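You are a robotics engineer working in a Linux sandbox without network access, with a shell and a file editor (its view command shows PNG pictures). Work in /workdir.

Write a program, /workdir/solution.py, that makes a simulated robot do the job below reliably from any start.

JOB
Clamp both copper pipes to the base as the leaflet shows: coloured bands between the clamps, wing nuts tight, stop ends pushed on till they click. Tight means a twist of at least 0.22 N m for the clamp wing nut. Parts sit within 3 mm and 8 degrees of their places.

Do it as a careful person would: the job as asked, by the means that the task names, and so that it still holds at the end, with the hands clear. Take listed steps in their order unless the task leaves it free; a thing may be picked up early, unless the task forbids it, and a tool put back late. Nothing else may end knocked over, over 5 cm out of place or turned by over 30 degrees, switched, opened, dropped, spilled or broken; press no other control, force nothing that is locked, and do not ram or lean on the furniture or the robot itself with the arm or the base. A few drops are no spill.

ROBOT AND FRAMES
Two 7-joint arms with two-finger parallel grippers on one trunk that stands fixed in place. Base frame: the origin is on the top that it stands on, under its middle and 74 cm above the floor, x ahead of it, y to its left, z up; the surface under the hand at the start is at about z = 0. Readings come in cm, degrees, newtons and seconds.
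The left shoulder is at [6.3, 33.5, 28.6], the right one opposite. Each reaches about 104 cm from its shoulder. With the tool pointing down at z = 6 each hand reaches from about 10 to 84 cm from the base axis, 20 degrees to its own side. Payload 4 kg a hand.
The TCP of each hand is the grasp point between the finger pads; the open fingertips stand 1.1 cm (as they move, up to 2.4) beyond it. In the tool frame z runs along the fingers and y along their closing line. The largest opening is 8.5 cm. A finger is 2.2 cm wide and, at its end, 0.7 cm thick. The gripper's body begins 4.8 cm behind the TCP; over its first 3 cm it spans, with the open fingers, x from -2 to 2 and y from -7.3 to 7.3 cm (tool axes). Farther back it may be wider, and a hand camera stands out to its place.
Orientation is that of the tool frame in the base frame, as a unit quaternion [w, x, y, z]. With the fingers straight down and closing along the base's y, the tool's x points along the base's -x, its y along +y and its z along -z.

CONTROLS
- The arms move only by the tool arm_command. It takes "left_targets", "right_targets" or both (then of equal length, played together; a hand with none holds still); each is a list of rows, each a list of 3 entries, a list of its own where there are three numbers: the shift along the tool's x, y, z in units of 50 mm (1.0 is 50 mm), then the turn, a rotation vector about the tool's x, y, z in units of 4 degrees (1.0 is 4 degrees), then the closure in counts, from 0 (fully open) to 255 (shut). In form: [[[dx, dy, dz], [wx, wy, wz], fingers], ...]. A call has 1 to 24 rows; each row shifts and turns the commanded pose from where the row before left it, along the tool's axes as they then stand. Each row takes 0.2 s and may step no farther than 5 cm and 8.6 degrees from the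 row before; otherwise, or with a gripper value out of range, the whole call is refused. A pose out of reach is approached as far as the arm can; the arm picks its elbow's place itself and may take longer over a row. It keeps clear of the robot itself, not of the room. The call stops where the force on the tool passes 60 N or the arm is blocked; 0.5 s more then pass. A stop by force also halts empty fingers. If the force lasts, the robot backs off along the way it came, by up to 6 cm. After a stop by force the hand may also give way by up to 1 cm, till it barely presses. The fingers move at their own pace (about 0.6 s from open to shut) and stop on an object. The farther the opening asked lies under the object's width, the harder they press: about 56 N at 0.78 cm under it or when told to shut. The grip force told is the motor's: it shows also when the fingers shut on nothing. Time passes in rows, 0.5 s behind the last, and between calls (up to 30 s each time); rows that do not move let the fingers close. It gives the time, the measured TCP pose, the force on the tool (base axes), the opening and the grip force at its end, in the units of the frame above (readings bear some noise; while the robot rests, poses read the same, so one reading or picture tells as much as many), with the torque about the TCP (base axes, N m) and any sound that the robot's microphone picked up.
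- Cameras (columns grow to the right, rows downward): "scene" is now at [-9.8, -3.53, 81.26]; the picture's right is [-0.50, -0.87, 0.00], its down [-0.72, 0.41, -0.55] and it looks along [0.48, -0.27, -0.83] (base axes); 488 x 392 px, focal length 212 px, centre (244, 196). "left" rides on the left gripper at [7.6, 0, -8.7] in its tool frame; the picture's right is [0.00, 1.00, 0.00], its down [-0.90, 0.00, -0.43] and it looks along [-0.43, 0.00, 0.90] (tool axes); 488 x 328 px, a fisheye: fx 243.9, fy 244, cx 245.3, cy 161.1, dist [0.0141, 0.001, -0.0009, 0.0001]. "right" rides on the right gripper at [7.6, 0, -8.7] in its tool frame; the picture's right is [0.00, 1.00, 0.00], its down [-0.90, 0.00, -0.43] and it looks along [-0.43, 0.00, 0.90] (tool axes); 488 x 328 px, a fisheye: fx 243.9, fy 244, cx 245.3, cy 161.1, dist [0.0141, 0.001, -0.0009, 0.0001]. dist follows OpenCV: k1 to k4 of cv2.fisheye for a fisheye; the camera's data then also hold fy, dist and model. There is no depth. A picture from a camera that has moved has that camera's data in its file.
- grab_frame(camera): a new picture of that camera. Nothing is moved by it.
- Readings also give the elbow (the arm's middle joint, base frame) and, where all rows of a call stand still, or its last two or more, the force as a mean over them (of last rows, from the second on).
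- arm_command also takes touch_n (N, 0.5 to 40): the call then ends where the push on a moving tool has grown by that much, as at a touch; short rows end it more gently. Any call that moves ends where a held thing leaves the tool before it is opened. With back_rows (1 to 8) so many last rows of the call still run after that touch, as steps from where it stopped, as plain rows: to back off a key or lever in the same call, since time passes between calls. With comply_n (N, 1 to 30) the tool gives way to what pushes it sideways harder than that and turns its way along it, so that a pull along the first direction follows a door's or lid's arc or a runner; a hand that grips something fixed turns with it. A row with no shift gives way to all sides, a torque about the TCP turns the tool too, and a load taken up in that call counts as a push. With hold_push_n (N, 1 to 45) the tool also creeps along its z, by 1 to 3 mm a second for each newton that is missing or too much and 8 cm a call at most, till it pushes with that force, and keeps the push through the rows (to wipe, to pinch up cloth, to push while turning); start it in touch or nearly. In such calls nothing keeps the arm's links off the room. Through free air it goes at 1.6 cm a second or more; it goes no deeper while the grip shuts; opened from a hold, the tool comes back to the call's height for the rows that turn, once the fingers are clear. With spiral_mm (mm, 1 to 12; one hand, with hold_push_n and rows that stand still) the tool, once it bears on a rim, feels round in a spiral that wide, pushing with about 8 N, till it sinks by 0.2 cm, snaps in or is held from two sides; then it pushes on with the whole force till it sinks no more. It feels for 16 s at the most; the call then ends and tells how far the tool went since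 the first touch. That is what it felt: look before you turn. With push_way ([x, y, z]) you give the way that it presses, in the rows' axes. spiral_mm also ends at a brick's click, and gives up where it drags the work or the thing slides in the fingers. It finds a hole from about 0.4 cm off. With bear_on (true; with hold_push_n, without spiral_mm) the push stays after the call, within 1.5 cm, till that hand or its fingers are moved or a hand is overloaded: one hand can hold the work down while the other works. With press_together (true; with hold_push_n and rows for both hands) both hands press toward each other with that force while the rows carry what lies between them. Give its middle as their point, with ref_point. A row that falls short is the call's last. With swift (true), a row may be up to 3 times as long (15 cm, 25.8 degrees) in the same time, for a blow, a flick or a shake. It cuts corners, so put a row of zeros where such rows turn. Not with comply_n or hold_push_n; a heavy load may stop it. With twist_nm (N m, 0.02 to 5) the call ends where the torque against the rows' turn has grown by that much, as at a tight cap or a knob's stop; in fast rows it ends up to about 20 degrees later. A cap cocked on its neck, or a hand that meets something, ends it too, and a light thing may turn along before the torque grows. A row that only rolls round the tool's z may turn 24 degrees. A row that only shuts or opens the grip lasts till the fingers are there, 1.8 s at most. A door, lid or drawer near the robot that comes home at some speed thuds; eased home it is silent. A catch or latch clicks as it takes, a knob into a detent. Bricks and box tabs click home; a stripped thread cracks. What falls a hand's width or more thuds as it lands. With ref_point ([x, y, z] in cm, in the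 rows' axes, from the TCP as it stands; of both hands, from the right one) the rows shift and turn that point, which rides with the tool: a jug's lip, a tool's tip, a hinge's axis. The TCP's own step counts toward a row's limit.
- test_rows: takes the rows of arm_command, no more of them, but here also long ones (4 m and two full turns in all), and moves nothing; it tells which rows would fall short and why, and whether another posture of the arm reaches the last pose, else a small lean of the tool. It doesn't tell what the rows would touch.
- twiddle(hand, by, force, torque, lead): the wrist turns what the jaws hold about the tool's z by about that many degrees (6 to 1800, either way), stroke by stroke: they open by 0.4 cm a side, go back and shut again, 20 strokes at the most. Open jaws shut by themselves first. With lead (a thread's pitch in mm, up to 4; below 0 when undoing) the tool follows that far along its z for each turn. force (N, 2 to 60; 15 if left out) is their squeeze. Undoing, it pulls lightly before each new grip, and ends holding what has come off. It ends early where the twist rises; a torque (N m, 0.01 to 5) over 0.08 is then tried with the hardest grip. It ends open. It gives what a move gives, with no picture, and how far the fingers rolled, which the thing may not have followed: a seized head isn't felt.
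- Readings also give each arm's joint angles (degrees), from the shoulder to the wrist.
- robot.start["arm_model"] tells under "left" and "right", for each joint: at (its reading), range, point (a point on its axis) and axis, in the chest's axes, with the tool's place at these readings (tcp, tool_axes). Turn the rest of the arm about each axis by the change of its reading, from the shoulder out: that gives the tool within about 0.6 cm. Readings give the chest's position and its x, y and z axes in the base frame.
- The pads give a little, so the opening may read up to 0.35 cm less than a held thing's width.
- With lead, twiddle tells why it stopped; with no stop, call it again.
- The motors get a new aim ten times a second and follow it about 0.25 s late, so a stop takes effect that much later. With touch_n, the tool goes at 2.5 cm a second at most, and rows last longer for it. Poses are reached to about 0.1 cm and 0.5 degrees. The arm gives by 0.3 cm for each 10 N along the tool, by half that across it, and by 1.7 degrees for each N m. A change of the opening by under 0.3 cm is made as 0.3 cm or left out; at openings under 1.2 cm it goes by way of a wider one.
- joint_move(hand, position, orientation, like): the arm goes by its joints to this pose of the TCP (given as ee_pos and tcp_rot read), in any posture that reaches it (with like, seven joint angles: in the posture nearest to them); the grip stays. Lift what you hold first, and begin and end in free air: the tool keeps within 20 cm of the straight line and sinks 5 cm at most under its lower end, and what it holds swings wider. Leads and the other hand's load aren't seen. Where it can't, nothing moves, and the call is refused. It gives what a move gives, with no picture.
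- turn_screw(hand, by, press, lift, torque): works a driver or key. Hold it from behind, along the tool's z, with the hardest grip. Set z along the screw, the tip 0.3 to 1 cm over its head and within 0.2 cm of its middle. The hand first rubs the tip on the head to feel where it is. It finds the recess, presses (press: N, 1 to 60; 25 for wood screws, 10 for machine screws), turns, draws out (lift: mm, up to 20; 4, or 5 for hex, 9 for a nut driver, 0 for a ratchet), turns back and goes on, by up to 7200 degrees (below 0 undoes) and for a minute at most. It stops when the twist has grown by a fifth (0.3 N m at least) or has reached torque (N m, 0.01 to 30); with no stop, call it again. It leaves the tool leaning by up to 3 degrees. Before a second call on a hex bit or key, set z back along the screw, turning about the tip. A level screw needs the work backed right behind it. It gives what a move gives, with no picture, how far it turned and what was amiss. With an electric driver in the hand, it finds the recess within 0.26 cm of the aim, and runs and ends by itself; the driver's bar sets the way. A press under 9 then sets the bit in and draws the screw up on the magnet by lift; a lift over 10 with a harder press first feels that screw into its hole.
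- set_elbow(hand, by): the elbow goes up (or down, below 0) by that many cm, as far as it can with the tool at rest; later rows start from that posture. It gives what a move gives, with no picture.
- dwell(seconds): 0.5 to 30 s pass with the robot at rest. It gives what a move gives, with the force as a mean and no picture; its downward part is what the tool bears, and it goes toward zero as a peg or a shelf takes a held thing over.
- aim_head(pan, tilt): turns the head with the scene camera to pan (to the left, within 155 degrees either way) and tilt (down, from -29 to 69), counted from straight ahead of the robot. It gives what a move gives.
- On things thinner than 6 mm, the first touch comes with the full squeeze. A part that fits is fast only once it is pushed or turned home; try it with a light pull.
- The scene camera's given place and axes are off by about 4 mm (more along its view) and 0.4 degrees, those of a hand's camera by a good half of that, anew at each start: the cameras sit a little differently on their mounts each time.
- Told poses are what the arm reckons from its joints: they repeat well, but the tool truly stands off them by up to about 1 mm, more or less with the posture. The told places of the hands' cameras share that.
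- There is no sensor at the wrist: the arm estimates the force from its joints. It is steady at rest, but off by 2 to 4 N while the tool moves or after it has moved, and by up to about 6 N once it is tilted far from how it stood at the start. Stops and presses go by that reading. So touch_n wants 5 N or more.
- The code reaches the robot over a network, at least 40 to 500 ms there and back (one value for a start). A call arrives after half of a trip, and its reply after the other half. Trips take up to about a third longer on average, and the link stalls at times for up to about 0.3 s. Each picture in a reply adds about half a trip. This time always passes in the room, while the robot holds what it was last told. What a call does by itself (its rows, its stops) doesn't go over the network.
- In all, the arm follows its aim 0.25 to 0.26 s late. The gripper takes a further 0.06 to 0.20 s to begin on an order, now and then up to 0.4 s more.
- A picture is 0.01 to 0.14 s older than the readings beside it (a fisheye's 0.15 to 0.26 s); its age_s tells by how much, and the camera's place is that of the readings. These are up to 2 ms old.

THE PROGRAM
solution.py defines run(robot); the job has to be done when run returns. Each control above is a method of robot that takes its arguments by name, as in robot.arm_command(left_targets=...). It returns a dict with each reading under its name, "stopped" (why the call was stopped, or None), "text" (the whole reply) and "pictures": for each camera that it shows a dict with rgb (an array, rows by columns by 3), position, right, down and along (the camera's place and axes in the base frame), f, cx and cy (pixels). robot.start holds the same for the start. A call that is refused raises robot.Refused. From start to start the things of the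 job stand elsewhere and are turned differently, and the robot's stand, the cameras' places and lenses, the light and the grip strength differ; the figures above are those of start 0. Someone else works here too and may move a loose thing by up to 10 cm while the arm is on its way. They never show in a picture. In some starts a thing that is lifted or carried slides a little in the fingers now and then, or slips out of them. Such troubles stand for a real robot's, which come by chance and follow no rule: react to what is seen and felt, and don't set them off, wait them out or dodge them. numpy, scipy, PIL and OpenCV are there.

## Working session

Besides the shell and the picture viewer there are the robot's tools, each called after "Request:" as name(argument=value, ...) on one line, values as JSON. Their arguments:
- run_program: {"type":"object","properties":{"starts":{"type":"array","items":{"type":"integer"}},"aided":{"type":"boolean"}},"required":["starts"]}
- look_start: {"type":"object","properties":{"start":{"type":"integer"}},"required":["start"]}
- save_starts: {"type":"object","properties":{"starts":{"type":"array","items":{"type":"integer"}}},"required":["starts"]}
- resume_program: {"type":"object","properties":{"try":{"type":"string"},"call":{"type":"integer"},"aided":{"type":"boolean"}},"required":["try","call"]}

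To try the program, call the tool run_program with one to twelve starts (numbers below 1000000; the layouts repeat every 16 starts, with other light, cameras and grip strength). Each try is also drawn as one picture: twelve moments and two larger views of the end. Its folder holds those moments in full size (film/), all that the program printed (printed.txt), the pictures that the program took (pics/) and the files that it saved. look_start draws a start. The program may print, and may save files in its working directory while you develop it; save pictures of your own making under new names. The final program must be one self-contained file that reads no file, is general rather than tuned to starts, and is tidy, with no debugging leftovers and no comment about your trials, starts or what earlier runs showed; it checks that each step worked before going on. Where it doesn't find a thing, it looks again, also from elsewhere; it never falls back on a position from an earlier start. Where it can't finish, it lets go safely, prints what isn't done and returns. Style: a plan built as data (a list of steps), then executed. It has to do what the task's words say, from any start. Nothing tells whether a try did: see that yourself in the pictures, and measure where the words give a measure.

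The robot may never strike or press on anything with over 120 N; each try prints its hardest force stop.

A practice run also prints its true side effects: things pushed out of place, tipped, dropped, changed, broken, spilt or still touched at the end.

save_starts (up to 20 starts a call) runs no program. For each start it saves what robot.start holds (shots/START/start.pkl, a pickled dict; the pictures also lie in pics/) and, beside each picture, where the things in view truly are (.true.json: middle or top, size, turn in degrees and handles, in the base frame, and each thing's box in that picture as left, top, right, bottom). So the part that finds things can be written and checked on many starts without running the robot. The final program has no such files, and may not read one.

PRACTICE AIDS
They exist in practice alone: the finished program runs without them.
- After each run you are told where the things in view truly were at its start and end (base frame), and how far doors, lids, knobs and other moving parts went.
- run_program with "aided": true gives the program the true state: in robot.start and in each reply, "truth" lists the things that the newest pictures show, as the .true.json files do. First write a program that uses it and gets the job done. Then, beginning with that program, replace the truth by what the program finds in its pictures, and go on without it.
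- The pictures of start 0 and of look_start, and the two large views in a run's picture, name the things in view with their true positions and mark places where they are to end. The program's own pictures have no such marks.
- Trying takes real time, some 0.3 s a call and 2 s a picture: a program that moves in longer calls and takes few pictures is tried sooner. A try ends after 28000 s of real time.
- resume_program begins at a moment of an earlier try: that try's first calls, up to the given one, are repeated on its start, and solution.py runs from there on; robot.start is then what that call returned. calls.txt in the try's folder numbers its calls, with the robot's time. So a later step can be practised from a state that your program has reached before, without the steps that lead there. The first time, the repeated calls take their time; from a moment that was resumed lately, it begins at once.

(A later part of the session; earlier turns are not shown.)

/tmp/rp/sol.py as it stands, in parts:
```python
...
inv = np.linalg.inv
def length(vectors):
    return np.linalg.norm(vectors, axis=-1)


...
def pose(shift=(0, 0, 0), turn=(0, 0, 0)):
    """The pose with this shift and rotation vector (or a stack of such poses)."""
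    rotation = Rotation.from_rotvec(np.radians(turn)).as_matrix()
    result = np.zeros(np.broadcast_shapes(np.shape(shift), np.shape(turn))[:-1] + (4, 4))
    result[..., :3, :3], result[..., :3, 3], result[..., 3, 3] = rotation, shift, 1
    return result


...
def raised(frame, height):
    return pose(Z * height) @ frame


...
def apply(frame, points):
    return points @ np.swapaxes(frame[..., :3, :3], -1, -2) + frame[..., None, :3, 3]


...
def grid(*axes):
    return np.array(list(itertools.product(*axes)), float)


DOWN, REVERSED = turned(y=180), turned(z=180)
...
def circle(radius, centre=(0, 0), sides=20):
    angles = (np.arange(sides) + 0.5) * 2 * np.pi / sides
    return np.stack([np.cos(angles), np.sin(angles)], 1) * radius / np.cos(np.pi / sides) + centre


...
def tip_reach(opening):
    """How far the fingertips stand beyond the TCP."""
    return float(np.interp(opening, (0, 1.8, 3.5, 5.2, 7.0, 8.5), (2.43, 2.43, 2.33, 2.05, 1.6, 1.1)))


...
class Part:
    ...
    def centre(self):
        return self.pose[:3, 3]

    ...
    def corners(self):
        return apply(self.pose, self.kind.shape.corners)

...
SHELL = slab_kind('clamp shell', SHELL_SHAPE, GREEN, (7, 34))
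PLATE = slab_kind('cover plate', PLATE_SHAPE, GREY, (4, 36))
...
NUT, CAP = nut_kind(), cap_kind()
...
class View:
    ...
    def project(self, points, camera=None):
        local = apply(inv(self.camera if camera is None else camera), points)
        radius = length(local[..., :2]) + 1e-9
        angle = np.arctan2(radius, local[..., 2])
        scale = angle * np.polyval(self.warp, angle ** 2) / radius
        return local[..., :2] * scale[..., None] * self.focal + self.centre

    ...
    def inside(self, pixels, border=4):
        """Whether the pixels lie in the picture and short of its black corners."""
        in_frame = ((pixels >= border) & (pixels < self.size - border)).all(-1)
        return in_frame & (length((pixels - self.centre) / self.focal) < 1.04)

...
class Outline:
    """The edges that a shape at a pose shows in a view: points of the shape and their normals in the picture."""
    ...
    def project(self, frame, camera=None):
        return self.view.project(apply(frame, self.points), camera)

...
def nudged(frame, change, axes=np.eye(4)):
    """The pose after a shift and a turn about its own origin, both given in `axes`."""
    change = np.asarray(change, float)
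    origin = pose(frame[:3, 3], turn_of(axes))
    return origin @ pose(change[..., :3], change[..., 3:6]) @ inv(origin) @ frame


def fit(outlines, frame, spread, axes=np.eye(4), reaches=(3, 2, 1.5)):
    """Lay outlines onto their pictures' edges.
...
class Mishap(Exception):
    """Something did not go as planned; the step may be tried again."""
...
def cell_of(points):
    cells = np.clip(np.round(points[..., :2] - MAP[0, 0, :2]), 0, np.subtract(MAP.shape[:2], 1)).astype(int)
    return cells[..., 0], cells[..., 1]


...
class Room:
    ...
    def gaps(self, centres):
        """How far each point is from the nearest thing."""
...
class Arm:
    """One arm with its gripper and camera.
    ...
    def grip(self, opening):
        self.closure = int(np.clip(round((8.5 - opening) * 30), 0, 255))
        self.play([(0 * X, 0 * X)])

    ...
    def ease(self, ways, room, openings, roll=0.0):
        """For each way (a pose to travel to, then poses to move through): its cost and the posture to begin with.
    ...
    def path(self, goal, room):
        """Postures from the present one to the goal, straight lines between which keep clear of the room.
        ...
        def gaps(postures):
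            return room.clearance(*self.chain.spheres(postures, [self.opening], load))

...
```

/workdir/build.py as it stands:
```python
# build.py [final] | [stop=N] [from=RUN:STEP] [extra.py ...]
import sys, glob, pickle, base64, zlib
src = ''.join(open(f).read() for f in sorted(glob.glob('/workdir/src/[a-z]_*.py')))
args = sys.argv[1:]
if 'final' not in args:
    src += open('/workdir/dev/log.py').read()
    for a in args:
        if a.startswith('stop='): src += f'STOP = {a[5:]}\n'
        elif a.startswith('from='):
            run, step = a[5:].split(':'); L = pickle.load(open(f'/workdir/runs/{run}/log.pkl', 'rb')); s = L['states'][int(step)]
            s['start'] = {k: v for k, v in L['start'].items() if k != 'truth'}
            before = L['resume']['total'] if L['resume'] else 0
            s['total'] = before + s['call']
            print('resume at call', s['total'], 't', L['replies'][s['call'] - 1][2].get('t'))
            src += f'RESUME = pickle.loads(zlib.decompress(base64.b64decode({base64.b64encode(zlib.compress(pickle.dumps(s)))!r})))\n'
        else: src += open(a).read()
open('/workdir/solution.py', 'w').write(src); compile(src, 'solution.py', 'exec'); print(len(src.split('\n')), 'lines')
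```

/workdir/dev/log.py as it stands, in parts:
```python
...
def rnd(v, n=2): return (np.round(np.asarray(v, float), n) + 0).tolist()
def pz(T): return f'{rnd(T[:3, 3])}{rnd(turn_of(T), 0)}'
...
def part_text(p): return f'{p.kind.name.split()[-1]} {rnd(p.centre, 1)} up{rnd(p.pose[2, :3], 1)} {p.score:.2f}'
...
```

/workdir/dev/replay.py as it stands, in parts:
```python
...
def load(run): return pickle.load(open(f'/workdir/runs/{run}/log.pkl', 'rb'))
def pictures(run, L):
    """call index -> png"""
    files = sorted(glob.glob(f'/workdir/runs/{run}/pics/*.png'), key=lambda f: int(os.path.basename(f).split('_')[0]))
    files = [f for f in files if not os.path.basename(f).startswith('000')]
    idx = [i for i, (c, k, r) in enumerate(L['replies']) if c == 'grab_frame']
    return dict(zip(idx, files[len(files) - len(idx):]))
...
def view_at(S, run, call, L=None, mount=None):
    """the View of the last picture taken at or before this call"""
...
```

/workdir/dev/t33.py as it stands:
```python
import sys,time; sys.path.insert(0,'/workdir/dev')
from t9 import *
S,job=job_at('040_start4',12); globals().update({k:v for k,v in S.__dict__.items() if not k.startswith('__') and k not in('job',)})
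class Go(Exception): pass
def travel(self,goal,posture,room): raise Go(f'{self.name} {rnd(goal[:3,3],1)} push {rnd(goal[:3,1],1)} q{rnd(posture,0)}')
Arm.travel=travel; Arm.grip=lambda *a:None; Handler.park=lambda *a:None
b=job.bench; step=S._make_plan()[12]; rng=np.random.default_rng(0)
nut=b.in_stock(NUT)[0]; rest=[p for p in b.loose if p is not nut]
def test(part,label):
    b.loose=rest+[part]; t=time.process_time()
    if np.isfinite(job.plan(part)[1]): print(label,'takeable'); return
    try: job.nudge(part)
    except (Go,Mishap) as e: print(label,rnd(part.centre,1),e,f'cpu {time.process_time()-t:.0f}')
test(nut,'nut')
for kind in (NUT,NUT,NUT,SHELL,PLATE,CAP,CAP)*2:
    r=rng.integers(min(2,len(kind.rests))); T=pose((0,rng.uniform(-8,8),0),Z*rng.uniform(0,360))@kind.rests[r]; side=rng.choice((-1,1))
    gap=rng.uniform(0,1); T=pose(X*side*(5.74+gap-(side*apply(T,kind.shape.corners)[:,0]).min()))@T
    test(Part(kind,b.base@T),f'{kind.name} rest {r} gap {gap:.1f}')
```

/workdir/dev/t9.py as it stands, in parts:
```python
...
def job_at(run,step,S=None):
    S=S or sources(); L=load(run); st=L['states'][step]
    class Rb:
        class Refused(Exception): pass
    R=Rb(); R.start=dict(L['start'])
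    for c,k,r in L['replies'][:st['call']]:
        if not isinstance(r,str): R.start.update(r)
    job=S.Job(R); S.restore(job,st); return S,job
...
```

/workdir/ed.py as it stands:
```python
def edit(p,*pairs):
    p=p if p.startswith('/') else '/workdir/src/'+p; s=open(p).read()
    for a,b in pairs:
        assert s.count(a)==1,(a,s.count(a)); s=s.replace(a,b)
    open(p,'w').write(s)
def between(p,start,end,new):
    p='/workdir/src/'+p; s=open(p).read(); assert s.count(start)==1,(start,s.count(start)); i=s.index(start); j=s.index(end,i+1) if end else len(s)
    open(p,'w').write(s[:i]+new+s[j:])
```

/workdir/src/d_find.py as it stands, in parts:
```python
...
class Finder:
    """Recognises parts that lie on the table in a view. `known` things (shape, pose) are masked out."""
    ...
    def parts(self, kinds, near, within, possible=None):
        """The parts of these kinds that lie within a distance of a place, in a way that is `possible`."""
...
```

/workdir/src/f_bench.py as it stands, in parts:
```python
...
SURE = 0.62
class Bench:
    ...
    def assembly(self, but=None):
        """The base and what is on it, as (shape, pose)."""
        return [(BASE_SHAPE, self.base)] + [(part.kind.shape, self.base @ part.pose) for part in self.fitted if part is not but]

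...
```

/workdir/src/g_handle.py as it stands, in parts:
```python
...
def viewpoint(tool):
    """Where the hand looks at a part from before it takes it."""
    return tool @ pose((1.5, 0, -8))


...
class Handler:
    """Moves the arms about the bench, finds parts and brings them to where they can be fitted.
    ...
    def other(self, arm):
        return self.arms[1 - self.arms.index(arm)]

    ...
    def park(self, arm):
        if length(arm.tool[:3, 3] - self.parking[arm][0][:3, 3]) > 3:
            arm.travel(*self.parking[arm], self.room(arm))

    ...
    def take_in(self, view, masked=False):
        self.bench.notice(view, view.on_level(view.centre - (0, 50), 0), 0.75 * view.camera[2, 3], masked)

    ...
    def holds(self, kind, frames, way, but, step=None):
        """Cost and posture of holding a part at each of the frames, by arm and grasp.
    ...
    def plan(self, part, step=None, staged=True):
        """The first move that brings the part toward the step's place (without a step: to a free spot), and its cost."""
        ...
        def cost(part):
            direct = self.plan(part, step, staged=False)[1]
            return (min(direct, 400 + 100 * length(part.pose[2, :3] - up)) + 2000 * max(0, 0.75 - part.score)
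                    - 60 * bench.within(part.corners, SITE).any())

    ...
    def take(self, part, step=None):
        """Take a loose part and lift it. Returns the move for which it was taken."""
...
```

```bash
cd /workdir; cat > e1.py <<'E'
from ed import *
between('g_handle.py','    def nudge(self, part):','        self.park(self.other(arm))\n        arm.grip(0)','''    def pushes(self, part):
        """Ways for the shut fingers to push a part over free table, each with the part's pose after it and a cost."""
        spheres, room = np.array(part.spheres()), self.room(self.arms[0], True, but=part)
        for heading, far in grid(range(0, 360, 20), (5, 12)):
            frame = pose(spheres[:, :3].mean(0) * (1, 1, 0), Z * heading)
            slides = pose(np.outer((0, far / 2, far), frame[:3, 1]))
            passed = apply(slides[1:], spheres[:, :3] * (1, 1, 0) + Z)
            if room.gaps(passed).min() < 0.9 or not self.bench.bare[cell_of(passed[-1].mean(0))]:
                continue
            across, along, _ = apply(inv(frame), spheres[:, :3]).T
            behind = (along - spheres[:, 3])[np.abs(across) < 3].min() - 0.7
            for height, lean, half_turn in grid((0.3, 1.1), (0, 35, -35), (0, 180)):
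                if height + 0.5 < part.corners[:, 2].max():
                    tips = frame @ pose((0, behind, height + abs(lean) / 55), Y * lean)
                    tool = tips @ pose(Z * tip_reach(0), Z * half_turn) @ DOWN
                    yield ([raised(tool, 8), *slides @ tool], pose((far - 1) * frame[:3, 1]) @ part.pose,
                           10 * far + 40 * height + 2 * abs(lean))

    def nudge(self, part):
        """Push a part that the fingers cannot get round to where it is easier to take."""
        total = np.array([np.inf])
        if pushes := list(self.pushes(part)):
            ways, ends, costs = zip(*pushes)
            taking = self.holds(part.kind, ends, lambda tool, at: [viewpoint(tool), tool], part)[0].min((1, 2))
            pushing, postures = zip(*[arm.ease(ways, self.room(arm, True, but=part), [0]) for arm in self.arms])
            total = pushing + taking + costs
        if np.isinf(total.min()):
            part.score = min(part.score, SURE + 0.01)
            raise Mishap(f'the {part.kind.name} cannot be taken as it lies')
        a, best = np.unravel_index(total.argmin(), total.shape)
        arm, (above, first, _, last) = self.arms[a], ways[best]
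''')
E
python3 e1.py; python3 dev/t33.py; cat > dev/t34.py <<'E'
import sys,time; sys.path.insert(0,'/workdir/dev')
from t9 import *
class Go(Exception): pass
def setup(run,st):
    S,job=job_at(run,st); globals().update({k:v for k,v in S.__dict__.items() if not k.startswith('__') and k not in('job',)})
    def travel(self,goal,posture,room): raise Go(f'{self.name} {rnd(goal[:3,3],1)} z {rnd(goal[:3,2],1)} y {rnd(goal[:3,1],1)} q{rnd(posture,0)}')
    Arm.travel=travel; Arm.grip=lambda *a:None; Handler.park=lambda *a:None
    return S,job
def test(job,part,label):
    b=job.bench; old=b.loose; b.loose=[p for p in old if length(p.centre-part.centre)>5]+[part]; t=time.process_time()
    if np.isfinite(job.plan(part)[1]): print(label,rnd(part.centre,1),'takeable')
    else:
        try: job.nudge(part)
        except (Go,Mishap) as e: print(label,rnd(part.centre,1),e,f'cpu {time.process_time()-t:.0f}')
    b.loose=old
S,job=setup('041_start3',12); rng=np.random.default_rng(1)
for kind in (NUT,CAP,SHELL,PLATE):
  for c,r in (((0,0),5.6),((6,-33),4.9),((6,33),4.9)):
    for k in range(2):
        rest=kind.rests[rng.integers(min(2,len(kind.rests)))]; a=rng.uniform(-70,70); T=pose((0,0,0),Z*rng.uniform(0,360))@rest
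        T=pose((*c,0),Z*a)@pose(X*(r+rng.uniform(0,2)-apply(T,kind.shape.corners)[:,0].min()))@T
        test(job,Part(kind,T),kind.name)
E
python3 dev/t34.py
```

```text
nut [41.1, -21.2, 0.0] right [40.4, -19.2, 10.7] push [0.3, -0.9, 0.0] q[21.0, 25.0, -1.0, 117.0, 1.0, 37.0, -2.0] cpu 3
wing nut rest 1 gap 0.0 takeable
wing nut rest 0 gap 0.7 takeable
wing nut rest 1 gap 0.0 [40.1, -11.1, 1.0] left [38.2, -14.8, 11.5] push [-0.6, -0.8, 0.0] q[57.0, 46.0, 1.0, 73.0, -1.0, 61.0, -15.0] cpu 4
clamp shell rest 0 gap 0.2 takeable
cover plate rest 0 gap 0.4 takeable
stop end rest 0 gap 0.6 takeable
stop end rest 0 gap 1.0 takeable
wing nut rest 0 gap 0.4 [41.0, -15.6, -0.1] left [40.2, -17.6, 10.7] push [-0.3, -0.9, 0.0] q[56.0, 51.0, 1.0, 64.0, -1.0, 65.0, -35.0] cpu 4
wing nut rest 1 gap 0.3 takeable
wing nut rest 0 gap 0.4 takeable
clamp shell rest 1 gap 0.3 takeable
cover plate rest 1 gap 0.6 takeable
stop end rest 0 gap 0.2 takeable
stop end rest 1 gap 0.2 takeable
wing nut [4.1, 8.1, 0.0] right [6.2, 6.5, 10.9] z [-0.5, -0.2, -0.8] y [0.3, -0.9, 0.0] q[70.0, 42.0, 0.0, 97.0, -28.0, 68.0, -32.0] cpu 3
wing nut [8.8, -4.4, 1.0] left [11.7, -1.6, 10.9] z [-0.4, 0.4, -0.8] y [-0.6, -0.8, 0.0] q[66.0, 43.0, -1.0, 95.0, -15.0, 75.0, -19.0] cpu 3
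wing nut [13.2, -32.1, 0.0] left [15.8, -35.2, 10.9] z [-0.5, -0.2, -0.8] y [0.3, -0.9, 0.0] q[67.0, 64.0, 0.0, 45.0, -36.0, 76.0, -76.0] cpu 2
wing nut [14.2, -32.2, 0.0] left [16.4, -34.1, 10.9] z [-0.5, -0.2, -0.8] y [0.3, -0.9, 0.0] q[66.0, 63.0, 0.0, 48.0, -37.0, 75.0, -74.0] cpu 2
wing nut [13.2, 32.2, 0.0] the wing nut cannot be taken as it lies cpu 1
wing nut [12.3, 27.5, 0.0] right [14.7, 28.2, 10.9] z [-0.4, 0.4, -0.8] y [0.6, 0.8, 0.0] q[66.0, 47.0, 0.0, 84.0, -47.0, 49.0, 107.0] cpu 2
stop end [9.2, -0.3, 1.5] takeable
stop end [6.7, 4.1, 1.5] takeable
stop end [8.8, -26.9, 1.4] takeable
stop end [13.5, -30.7, 1.5] left [12.6, -27.3, 10.9] z [-0.4, -0.4, -0.8] y [0.6, -0.8, 0.0] q[68.0, 46.0, 0.0, 88.0, -49.0, 46.0, -72.0] cpu 4
stop end [9.2, 26.3, 1.4] takeable
stop end [9.9, 25.8, 1.4] takeable
clamp shell [8.5, -5.7, 0.9] takeable
clamp shell [9.3, 0.2, 0.9] takeable
clamp shell [14.0, -29.2, 0.9] takeable
clamp shell [12.5, -27.1, 0.9] takeable
clamp shell [11.9, 40.2, 0.9] takeable
clamp shell [12.7, 28.9, 0.9] takeable
cover plate [6.8, 7.3, 0.5] takeable
cover plate [10.9, 3.9, 0.5] takeable
cover plate [15.2, -33.4, 0.5] takeable
cover plate [14.1, -31.2, 0.5] takeable
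cover plate [12.9, 40.0, 0.5] takeable
cover plate [13.5, 27.6, 0.5] takeable
```

```bash
cd /workdir; cat > dev/t35.py <<'E'
import sys,time; sys.path.insert(0,'/workdir/dev')
from t9 import *
S,job=job_at('041_start5',10); L=load('041_start5'); b=job.bench
keep=[p for p in b.loose if p.kind is not S.NUT]
P=pictures('041_start5',L)
for i in [j for j in P if 676<j<1000]:
    v=view_at(S,'041_start5',i+1,L)
    px=v.project(np.array([[25.2,38.8,.6]]))
    if not v.inside(px)[0] or np.hypot(*(v.camera[:2,3]-(25,39)))>30: continue
    out=[]
    b.loose=list(keep)
    for m in (False,True):
        job.take_in(v,m); out.append([S.part_text(p) for p in b.loose if p not in keep and np.hypot(*(p.centre[:2]-(25,39)))<8])
    print(i+1,v.camera[:3,3].round(),out)
E
python3 dev/t35.py | cut -c1-230; python3 dev/replay.py 041_start13 4 141 | tail -4 | cut -c1-160
```

```text
682 [42. 56. 24.] [[], ['nut [25.6, 39.3, 1.0] up[-0.9, 0.0, -0.4] 0.77']]
686 [28. 65. 24.] [[], ['nut [25.6, 39.4, 1.0] up[-0.9, 0.0, -0.4] 0.81']]
690 [27. 43. 29.] [[], ['nut [25.8, 39.4, 1.0] up[-0.9, 0.0, -0.4] 0.85']]
868 [41. 17. 24.] [[], []]
874 [30. 60. 39.] [[], ['nut [25.9, 39.3, 1.0] up[-0.9, 0.0, -0.4] 0.87']]
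877 [35. 36. 39.] [[], ['nut [25.8, 39.5, 1.0] up[-0.9, 0.0, -0.4] 0.87']]
881 [33. 12. 39.] [[], ['nut [25.5, 39.5, 1.0] up[-0.9, 0.0, -0.4] 0.71']]
887 [53. 36. 39.] [[], ['nut [25.9, 39.4, 1.0] up[-0.9, 0.0, -0.4] 0.86']]
917 [27. 58. 31.] [[], ['nut [25.7, 39.3, 1.0] up[-0.9, 0.0, -0.4] 0.82']]
921 [32. 34. 31.] [[], ['nut [25.6, 39.5, 1.0] up[-0.9, 0.0, -0.4] 0.87']]
930 [50. 34. 31.] [[], []]
933 [47. 58. 31.] [[], []]
962 [29. 36. 33.] [[], ['nut [25.7, 39.5, 1.0] up[-0.9, 0.0, -0.4] 0.85']]
966 [27. 12. 33.] [[], ['nut [25.6, 39.5, 1.0] up[-0.9, 0.0, -0.4] 0.67']]
972 [47. 36. 33.] [[], ['nut [25.7, 39.5, 1.0] up[-0.9, 0.0, -0.4] 0.85']]
 132    0.0   choose pipe [43.1, 41.5, 1.9] up[0.0, 0.0, 1.0] 0.90 
 140  281.1   inspect left pipe [43.1, 41.9, 1.9] up[0.0, 0.0, 1.0] 0.77 moved [0.4, 0.6] TRUE [43.3, 43.8, 1.9] -95.0 90 
 142  285.1 END cpu 1
halt: end
```

```bash
cd /workdir; cat > dev/t36.py <<'E'
import sys,time; sys.path.insert(0,'/workdir/dev')
from t9 import *
S,job=job_at('041_start13',4); L=load('041_start13'); b=job.bench
v=view_at(S,'041_start13',141,L); ims=[]
for z in (1.9,1.2):
    f=S.Finder(v,b.assembly()); p=f.parts([S.RED_PIPE],np.array([43,42,2]),14,lambda p:abs(p.centre[2]-z)<.1)[0]
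    print(S.pz(p.pose),p.score, S.pz(v.camera))
    o=S.Outline(v,p.kind.shape,p.pose); im=cv2.resize(v.rgb[...,::-1].astype(np.uint8),None,fx=3,fy=3,interpolation=cv2.INTER_CUBIC)
    for x,y in (o.project(p.pose)+.5)*3-.5: cv2.circle(im,(int(round(x)),int(round(y))),1,(255,255,0),-1)
    ims.append(im[:820,600:860])
    ch=S.fit([o],p.pose,(.5,.5,1,1,1,3),reaches=(4,3,2,1.5)); print(S.pz(S.nudged(p.pose,ch)))
cv2.imwrite('/tmp/m.png',np.hstack(ims))
E
python3 dev/t36.py
```

```text
[43.1, 41.9, 1.88][0.0, 0.0, 85.0] 0.7742113815541148 [42.14, 28.06, 17.14][6.0, 167.0, 62.0]
[43.1, 41.92, 1.52][1.0, -1.0, 85.0]
[43.16, 42.56, 1.2][0.0, 0.0, 85.0] 0.8157806010497199 [42.14, 28.06, 17.14][6.0, 167.0, 62.0]
[43.17, 42.58, 1.3][0.0, 0.0, 85.0]
```

View /tmp/m.png

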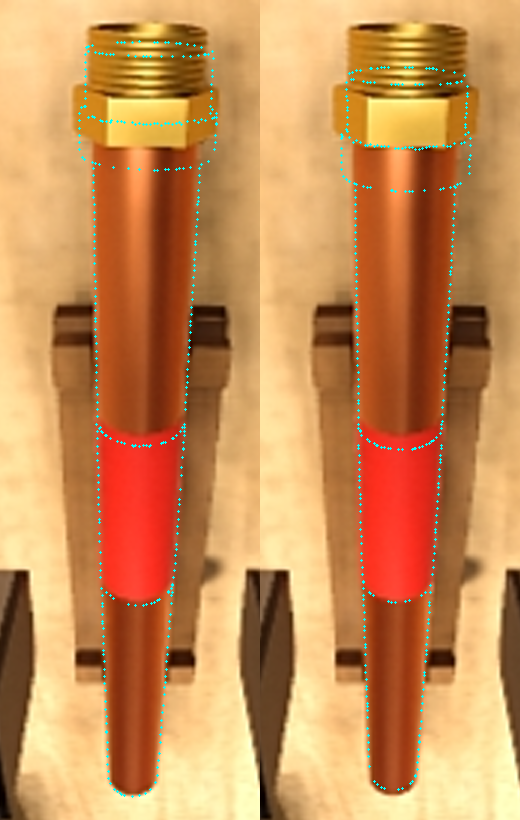

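```bash
cd /workdir; python3 build.py
```

```text
2162 lines
```

Request:
run_program(starts=[155,156,157,158,159,160,161,162,163,164,165,166])

```text
start 155: the program ran to its end; ended at 1630 s after 796 calls; force stops 0; side effects: none; picture: runs/042_start155/film.png
truly, at the start (base frame, cm): 
truly, at the end (base frame, cm): clamp shell middle [33.2, 27.8, 3.5], turned 89.0 degrees; clamp cover plate middle [33.1, 15.8, 4.2], turned -91.0 degrees; clamp shell middle [33.2, 27.8, 1.7], turned 89.0 degrees; clamp cover plate middle [33.1, 27.7, 4.2], turned 89.0 degrees; red banded pipe middle [31.3, 24.0, 2.6], turned -171.0 degrees; blue banded pipe middle [34.9, 19.5, 2.6], turned 9.0 degrees; clamp wing nut middle [33.1, 15.8, 5.8], turned -137.0 degrees; clamp wing nut middle [33.2, 27.8, 5.8], turned 13.0 degrees; pipe stop end middle [34.6, 6.0, 2.6], turned -120.0 degrees; pipe stop end middle [31.6, 37.5, 2.6], turned -1.0 degrees
Done.

start 156: the program ran to its end; ended at 1780 s after 818 calls; force stops 0; side effects: none; picture: runs/042_start156/film.png
truly, at the start (base frame, cm): 
truly, at the end (base frame, cm): clamp shell middle [27.8, 13.5, 1.7], turned -90.0 degrees; clamp shell middle [27.8, 13.5, 3.5], turned 90.0 degrees; clamp cover plate middle [27.9, 1.5, 4.2], turned -90.0 degrees; clamp shell middle [27.8, 1.4, 1.7], turned -90.0 degrees; clamp shell middle [27.8, 1.5, 3.5], turned 90.0 degrees; clamp cover plate middle [27.8, 13.4, 4.2], turned 90.0 degrees; red banded pipe middle [26.0, 9.6, 2.6], turned -180.0 degrees; blue banded pipe middle [29.6, 5.3, 2.6], turned 1.0 degrees; clamp wing nut middle [27.9, 1.5, 5.8], turned -83.0 degrees; clamp wing nut middle [27.8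, 13.5, 5.8], turned -157.0 degrees; pipe stop end middle [29.6, -8.2, 2.6], turned -116.0 degrees; pipe stop end middle [25.9, 23.2, 2.6], turned -180.0 degrees; black parts bin middle [59.0, 55.0, 3.0], turned -90.0 degrees
put a lower shell on stud 2: the fingers did not close on the clamp shell as they should
Done.

start 157: the program ran to its end; ended at 1728 s after 845 calls; force stops 0; side effects: none; picture: runs/042_start157/film.png
truly, at the start (base frame, cm): clamp shell middle [21.7, 19.9, 0.9], turned 75.0 degrees; clamp shell middle [9.1, 45.6, 0.9], turned -73.0 degrees; clamp cover plate middle [19.8, 44.8, 0.5], turned 149.0 degrees; clamp shell middle [27.6, 5.0, 0.9], turned -143.0 degrees; clamp shell middle [12.6, -7.3, 0.9], turned -63.0 degrees; clamp cover plate middle [37.4, -9.4, 0.5], turned -180.0 degrees; red banded pipe middle [43.3, 43.8, 1.9], turned -95.0 degrees; blue banded pipe middle [42.9, 4.9, 1.9], turned -88.0 degrees; clamp wing nut middle [31.2, 55.2, 1.1], turned -86.0 degrees; clamp wing nut middle [43.2, -14.2, 0.6], turned 3.0 degrees; pipe stop end middle [21.6, 34.1, 1.5], turned 71.0 degrees; pipe stop end middle [13.9, 12.6, 1.5], turned 101.0 degrees; blue pipe holder middle [43.0, 4.6, 0.8], turned -88.0 degrees; red pipe holder middle [43.3, 44.1, 0.8], turned -95.0 degrees; clamp base middle [33.0, 22.0, 2.8], turned -90.0 degrees; pipe run leaflet middle [62.7, 25.6, 13.3], turned -84.0 degrees
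truly, at the end (base frame, cm): clamp shell middle [33.0, 26.6, 1.7], turned -89.0 degrees; clamp shell middle [33.0, 26.6, 3.5], turned 91.0 degrees; clamp cover plate middle [37.3, 23.5, 3.1], turned -151.0 degrees; clamp cover plate middle [33.2, 14.6, 4.2], turned -89.0 degrees; red banded pipe middle [31.2, 22.7, 2.6], turned -115.0 degrees; blue banded pipe middle [34.9, 18.4, 2.6], turned 1.0 degrees; clamp wing nut middle [33.2, 14.6, 5.8], turned 59.0 degrees; clamp wing nut middle [33.0, 26.5, 5.9], turned 12.0 degrees; pipe stop end middle [35.1, 4.9, 2.6], turned -63.0 degrees; pipe stop end middle [31.0, 36.2, 2.6], turned -45.0 degrees; red pipe holder middle [43.3, 44.1, 0.8], turned -95.0 degrees
lay the blue pipe in the shells: stopped in row 4 (left hand): the held thing left the tool; the commanded pose is now the measured one
start a wing nut on stud 2: the wing nut is not seen where it was
start a wing nut on stud 2: stopped in row 4 (right hand): the held thing left the tool; the commanded pose is now the measured one
Done.

start 158: the program ran to its end; ended at 1433 s after 723 calls; force stops 0; side effects: none; picture: runs/042_start158/film.png
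truly, at the start (base frame, cm): 
truly, at the end (base frame, cm): clamp cover plate middle [33.1, 28.1, 4.2], turned 89.0 degrees; clamp shell middle [33.2, 28.1, 1.7], turned 89.0 degrees; clamp shell middle [33.2, 28.0, 3.5], turned -91.0 degrees; clamp cover plate middle [33.1, 16.0, 4.2], turned 89.0 degrees; red banded pipe middle [31.4, 24.2, 2.6], turned -175.0 degrees; blue banded pipe middle [34.9, 19.8, 2.6], turned -1.0 degrees; clamp wing nut middle [33.1, 28.0, 5.8], turned -91.0 degrees; clamp wing nut middle [33.0, 16.0, 5.8], turned 52.0 degrees; pipe stop end middle [31.5, 37.7, 2.6], turned 90.0 degrees; pipe stop end middle [34.8, 6.3, 2.6], turned 45.0 degrees
Done.

start 159: the program ran to its end; ended at 1576 s after 784 calls; force stops 0; side effects: none; picture: runs/042_start159/film.png
truly, at the start (base frame, cm): 
truly, at the end (base frame, cm): clamp shell middle [33.2, 26.8, 1.7], turned 90.0 degrees; clamp shell middle [33.2, 26.7, 3.5], turned 90.0 degrees; clamp cover plate middle [33.2, 26.7, 4.2], turned 90.0 degrees; clamp shell middle [33.2, 14.8, 3.5], turned 90.0 degrees; clamp cover plate middle [33.3, 14.6, 4.2], turned 90.0 degrees; red banded pipe middle [31.4, 22.8, 2.6], turned 0.0 degrees; blue banded pipe middle [35.0, 18.5, 2.6], turned -180.0 degrees; clamp wing nut middle [33.2, 14.7, 5.9], turned -64.0 degrees; clamp wing nut middle [33.1, 26.7, 5.9], turned 65.0 degrees; pipe stop end middle [35.1, 5.0, 2.6], turned -19.0 degrees; pipe stop end middle [31.4, 36.3, 2.6], turned -68.0 degrees; red pipe holder middle [45.2, 46.4, 0.8], turned -80.0 degrees
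lay the red pipe in the shells: the red pipe is not seen where it was
lay the red pipe in the shells: stopped in row 4 (left hand): the held thing left the tool; the commanded pose is now the measured one
Done.

start 160: the program ran to its end; ended at 1431 s after 770 calls; force stops 0; side effects: none; picture: runs/042_start160/film.png
truly, at the start (base frame, cm): clamp shell middle [12.1, -13.3, 0.9], turned 170.0 degrees; clamp shell middle [21.2, 11.6, 0.9], turned -66.0 degrees; clamp cover plate middle [28.6, 2.2, 0.5], turned -2.0 degrees; clamp shell middle [33.4, -55.0, 0.9], turned -123.0 degrees; clamp shell middle [15.3, -42.8, 0.9], turned -63.0 degrees; clamp cover plate middle [20.8, -18.2, 0.5], turned 31.0 degrees; red banded pipe middle [45.6, -2.4, 1.9], turned -96.0 degrees; blue banded pipe middle [47.8, -38.0, 1.9], turned -110.0 degrees; clamp wing nut middle [34.5, 6.7, 0.6], turned -150.0 degrees; clamp wing nut middle [32.3, -43.1, 0.6], turned 5.0 degrees; pipe stop end middle [14.6, -5.9, 1.5], turned 73.0 degrees; pipe stop end middle [17.3, -29.1, 1.5], turned 124.0 degrees; red pipe holder middle [45.6, -2.1, 0.8], turned -96.0 degrees; clamp base middle [33.0, -18.0, 2.8], turned -90.0 degrees; blue pipe holder middle [47.7, -38.3, 0.8], turned -110.0 degrees; pipe run leaflet middle [67.2, -21.6, 13.3], turned -94.0 degrees
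truly, at the end (base frame, cm): clamp shell middle [33.0, -23.5, 1.7], turned -90.0 degrees; clamp shell middle [33.0, -23.4, 3.5], turned -90.0 degrees; clamp cover plate middle [32.8, -11.4, 4.2], turned -90.0 degrees; clamp shell middle [32.9, -11.5, 1.7], turned 90.0 degrees; clamp shell middle [32.9, -11.4, 3.5], turned 90.0 degrees; clamp cover plate middle [33.0, -23.4, 4.2], turned 90.0 degrees; red banded pipe middle [31.1, -15.3, 2.6], turned 179.0 degrees; blue banded pipe middle [34.7, -19.7, 2.6], turned 0.0 degrees; clamp wing nut middle [32.9, -23.5, 5.8], turned -70.0 degrees; clamp wing nut middle [32.8, -11.5, 5.8], turned 20.0 degrees; pipe stop end middle [31.0, -1.8, 2.6], turned 83.0 degrees; pipe stop end middle [34.8, -33.2, 2.6], turned 79.0 degrees; blue pipe holder middle [47.6, -38.2, 0.8], turned -110.0 degrees
put a lower shell on stud 1: the fingers did not close on the clamp shell as they should
Done.

start 161: the program ran to its end; ended at 1623 s after 765 calls; force stops 0; side effects: none; picture: runs/042_start161/film.png
truly, at the start (base frame, cm): clamp shell middle [21.7, 44.3, 0.9], turned 112.0 degrees; clamp shell middle [14.7, 54.8, 0.9], turned -65.0 degrees; clamp cover plate middle [20.1, 18.8, 0.5], turned -159.0 degrees; clamp shell middle [29.5, 5.3, 0.9], turned 7.0 degrees; clamp shell middle [14.1, -10.2, 0.9], turned -67.0 degrees; clamp cover plate middle [55.4, 14.7, 0.5], turned 166.0 degrees; red banded pipe middle [46.3, 41.9, 1.9], turned -105.0 degrees; blue banded pipe middle [44.9, 2.6, 1.9], turned -87.0 degrees; clamp wing nut middle [33.3, 55.6, 0.6], turned 112.0 degrees; clamp wing nut middle [39.9, -18.6, 0.6], turned 36.0 degrees; pipe stop end middle [34.4, 40.7, 1.5], turned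 116.0 degrees; pipe stop end middle [11.4, 15.7, 1.5], turned 116.0 degrees; blue pipe holder middle [44.9, 2.3, 0.8], turned -87.0 degrees; clamp base middle [33.0, 22.0, 2.8], turned -90.0 degrees; red pipe holder middle [46.4, 42.2, 0.8], turned -105.0 degrees; black parts bin middle [64.0, 70.0, 3.0], turned -90.0 degrees
truly, at the end (base frame, cm): clamp shell middle [32.9, 27.8, 1.7], turned -89.0 degrees; clamp shell middle [32.9, 27.8, 3.5], turned 91.0 degrees; clamp cover plate middle [32.8, 27.7, 4.2], turned 91.0 degrees; clamp cover plate middle [33.0, 15.8, 4.2], turned -89.0 degrees; red banded pipe middle [31.1, 23.9, 2.6], turned -176.0 degrees; blue banded pipe middle [34.8, 19.6, 2.6], turned 1.0 degrees; clamp wing nut middle [32.8, 27.7, 5.8], turned -95.0 degrees; clamp wing nut middle [33.0, 15.7, 5.8], turned -131.0 degrees; pipe stop end middle [30.9, 37.5, 2.6], turned 26.0 degrees; pipe stop end middle [35.1, 6.1, 2.6], turned 144.0 degrees; red pipe holder middle [46.4, 42.2, 0.8], turned -105.0 degrees
Done.

start 162: the program ran to its end; ended at 1770 s after 911 calls; force stops 0; side effects: none; picture: runs/042_start162/film.png
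truly, at the start (base frame, cm): 
truly, at the end (base frame, cm): clamp shell middle [27.7, 0.4, 1.7], turned -91.0 degrees; clamp shell middle [27.7, 0.4, 3.5], turned -91.0 degrees; clamp cover plate middle [27.9, 12.4, 4.2], turned -91.0 degrees; clamp shell middle [27.9, 12.3, 1.7], turned 89.0 degrees; clamp shell middle [27.9, 12.3, 3.5], turned 89.0 degrees; clamp cover plate middle [27.6, 0.2, 4.2], turned 89.0 degrees; red banded pipe middle [26.0, 8.6, 2.6], turned 167.0 degrees; blue banded pipe middle [29.5, 4.1, 2.6], turned -15.0 degrees; clamp wing nut middle [27.9, 12.3, 5.8], turned -172.0 degrees; clamp wing nut middle [27.7, 0.3, 5.8], turned -158.0 degrees; pipe stop end middle [29.3, -9.4, 2.6], turned -22.0 degrees; pipe stop end middle [26.2, 22.1, 2.6], turned 180.0 degrees; black parts bin middle [59.0, 55.0, 3.0], turned -90.0 degrees
put a cover plate on stud 1: stopped in row 4 (right hand): the held thing left the tool; the commanded pose is now the measured one
start a wing nut on stud 1: stopped in row 5 (right hand): the held thing left the tool; the commanded pose is now the measured one
Done.

start 163: the program ran to its end; ended at 1737 s after 846 calls; force stops 0; side effects: none; picture: runs/042_start163/film.png
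truly, at the start (base frame, cm): clamp shell middle [10.9, 14.7, 0.9], turned 4.0 degrees; clamp shell middle [22.1, 37.1, 0.9], turned -109.0 degrees; clamp cover plate middle [29.3, 56.5, 0.5], turned 93.0 degrees; clamp shell middle [24.9, -2.5, 0.9], turned -37.0 degrees; clamp shell middle [23.3, -15.6, 0.9], turned -51.0 degrees; clamp cover plate middle [4.6, -14.4, 0.5], turned 159.0 degrees; red banded pipe middle [40.4, 34.4, 1.9], turned -101.0 degrees; blue banded pipe middle [42.4, 0.3, 1.9], turned -81.0 degrees; clamp wing nut middle [33.3, 44.9, 0.6], turned 77.0 degrees; clamp wing nut middle [31.9, -0.3, 0.6], turned -114.0 degrees; pipe stop end middle [13.1, 25.9, 1.5], turned 112.0 degrees; pipe stop end middle [17.5, 0.6, 1.5], turned 94.0 degrees; blue pipe holder middle [42.5, 0.0, 0.8], turned -81.0 degrees; pipe run leaflet middle [61.3, 19.3, 13.3], turned -97.0 degrees; clamp base middle [28.0, 17.0, 2.8], turned -90.0 degrees; red pipe holder middle [40.5, 34.7, 0.8], turned -101.0 degrees
truly, at the end (base frame, cm): clamp shell middle [28.1, 23.4, 1.7], turned 91.0 degrees; clamp shell middle [28.1, 23.4, 3.5], turned 91.0 degrees; clamp cover plate middle [28.1, 23.3, 4.2], turned -90.0 degrees; clamp shell middle [28.2, 11.4, 1.7], turned -90.0 degrees; clamp shell middle [28.2, 11.5, 3.5], turned 91.0 degrees; clamp cover plate middle [28.2, 11.4, 4.2], turned -90.0 degrees; red banded pipe middle [26.4, 19.5, 2.6], turned -179.0 degrees; blue banded pipe middle [30.0, 15.3, 2.6], turned 1.0 degrees; clamp wing nut middle [28.2, 11.4, 5.8], turned 107.0 degrees; clamp wing nut middle [28.0, 23.4, 5.8], turned -2.0 degrees; pipe stop end middle [30.1, 1.7, 2.6], turned -93.0 degrees; pipe stop end middle [26.2, 33.1, 2.6], turned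 -179.0 degrees; red pipe holder middle [40.5, 34.7, 0.8], turned -101.0 degrees; black parts bin middle [59.0, 65.0, 3.0], turned -90.0 degrees
push a stop end onto the blue pipe: the pipe's end is not seen where it was
Done.

start 164: the program ran to its end; ended at 1535 s after 793 calls; force stops 0; side effects: none; picture: runs/042_start164/film.png
truly, at the start (base frame, cm): 
truly, at the end (base frame, cm): clamp shell middle [32.8, -23.3, 1.7], turned -90.0 degrees; clamp shell middle [32.8, -23.3, 3.5], turned -90.0 degrees; clamp cover plate middle [32.8, -23.1, 4.2], turned 90.0 degrees; clamp shell middle [32.8, -11.3, 1.7], turned -90.0 degrees; clamp shell middle [32.8, -11.2, 3.5], turned 90.0 degrees; clamp cover plate middle [32.7, -11.3, 4.2], turned -90.0 degrees; red banded pipe middle [31.0, -15.2, 2.6], turned -160.0 degrees; blue banded pipe middle [34.6, -19.4, 2.6], turned 16.0 degrees; clamp wing nut middle [32.7, -23.3, 5.8], turned 83.0 degrees; clamp wing nut middle [32.7, -11.3, 5.8], turned 23.0 degrees; pipe stop end middle [34.6, -32.9, 2.6], turned -103.0 degrees; pipe stop end middle [31.0, -1.7, 2.6], turned -83.0 degrees; blue pipe holder middle [48.5, -37.4, 0.8], turned -83.0 degrees
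Done.

start 165: the program ran to its end; ended at 1678 s after 897 calls; force stops 0; side effects: none; picture: runs/042_start165/film.png
truly, at the start (base frame, cm): 
truly, at the end (base frame, cm): clamp shell middle [32.9, 27.6, 1.7], turned -91.0 degrees; clamp shell middle [32.9, 27.6, 3.5], turned 89.0 degrees; clamp cover plate middle [32.9, 27.7, 4.2], turned -93.0 degrees; clamp cover plate middle [32.8, 15.6, 4.2], turned 89.0 degrees; red banded pipe middle [31.0, 23.8, 2.6], turned 172.0 degrees; blue banded pipe middle [34.6, 19.3, 2.6], turned -1.0 degrees; clamp wing nut middle [32.9, 27.6, 5.8], turned 156.0 degrees; clamp wing nut middle [32.8, 15.6, 5.8], turned 60.0 degrees; pipe stop end middle [34.5, 5.8, 2.6], turned 43.0 degrees; pipe stop end middle [31.2, 37.3, 2.6], turned -6.0 degrees; red pipe holder middle [49.6, 40.0, 0.8], turned -103.0 degrees
put a lower shell on stud 2: the fingers did not close on the clamp shell as they should
start a wing nut on stud 2: stopped in row 4 (left hand): the held thing left the tool; the commanded pose is now the measured one
push a stop end onto the red pipe: the pipe's end is not seen where it was
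Done.

start 166: the program ran to its end; ended at 1337 s after 695 calls; force stops 0; side effects: none; picture: runs/042_start166/film.png
truly, at the start (base frame, cm): clamp shell middle [13.8, -20.4, 0.9], turned 85.0 degrees; clamp shell middle [25.5, 13.4, 0.9], turned -96.0 degrees; clamp cover plate middle [8.9, -9.1, 0.5], turned -41.0 degrees; clamp shell middle [36.8, -42.7, 0.9], turned -91.0 degrees; clamp shell middle [23.0, -40.4, 0.9], turned -74.0 degrees; clamp cover plate middle [13.8, -45.0, 0.5], turned 110.0 degrees; red banded pipe middle [44.2, 1.2, 1.9], turned -87.0 degrees; blue banded pipe middle [47.4, -32.6, 1.9], turned -86.0 degrees; clamp wing nut middle [39.6, 23.2, 0.6], turned -77.0 degrees; clamp wing nut middle [23.4, -55.1, 0.6], turned 25.0 degrees; pipe stop end middle [32.6, -4.5, 1.5], turned 93.0 degrees; pipe stop end middle [33.5, -35.6, 1.5], turned 80.0 degrees; grey parts bin middle [64.0, -66.0, 3.0], turned -90.0 degrees; red pipe holder middle [44.1, 1.5, 0.8], turned -87.0 degrees; blue pipe holder middle [47.4, -32.9, 0.8], turned -86.0 degrees; clamp base middle [33.0, -18.0, 2.8], turned -90.0 degrees
truly, at the end (base frame, cm): clamp shell middle [32.8, -11.5, 1.7], turned -91.0 degrees; clamp shell middle [32.7, -23.4, 3.5], turned -91.0 degrees; clamp cover plate middle [32.8, -23.3, 4.2], turned 89.0 degrees; clamp shell middle [32.7, -23.4, 1.7], turned 89.0 degrees; clamp shell middle [32.8, -11.4, 3.5], turned -91.0 degrees; clamp cover plate middle [32.9, -11.4, 4.2], turned -91.0 degrees; red banded pipe middle [31.0, -15.2, 2.6], turned 151.0 degrees; blue banded pipe middle [34.5, -19.6, 2.6], turned -19.0 degrees; clamp wing nut middle [32.8, -23.4, 5.8], turned 30.0 degrees; clamp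 wing nut middle [32.9, -11.4, 5.8], turned 2.0 degrees; pipe stop end middle [31.2, -1.6, 2.6], turned 73.0 degrees; pipe stop end middle [34.4, -33.1, 2.6], turned -154.0 degrees
Done.
```

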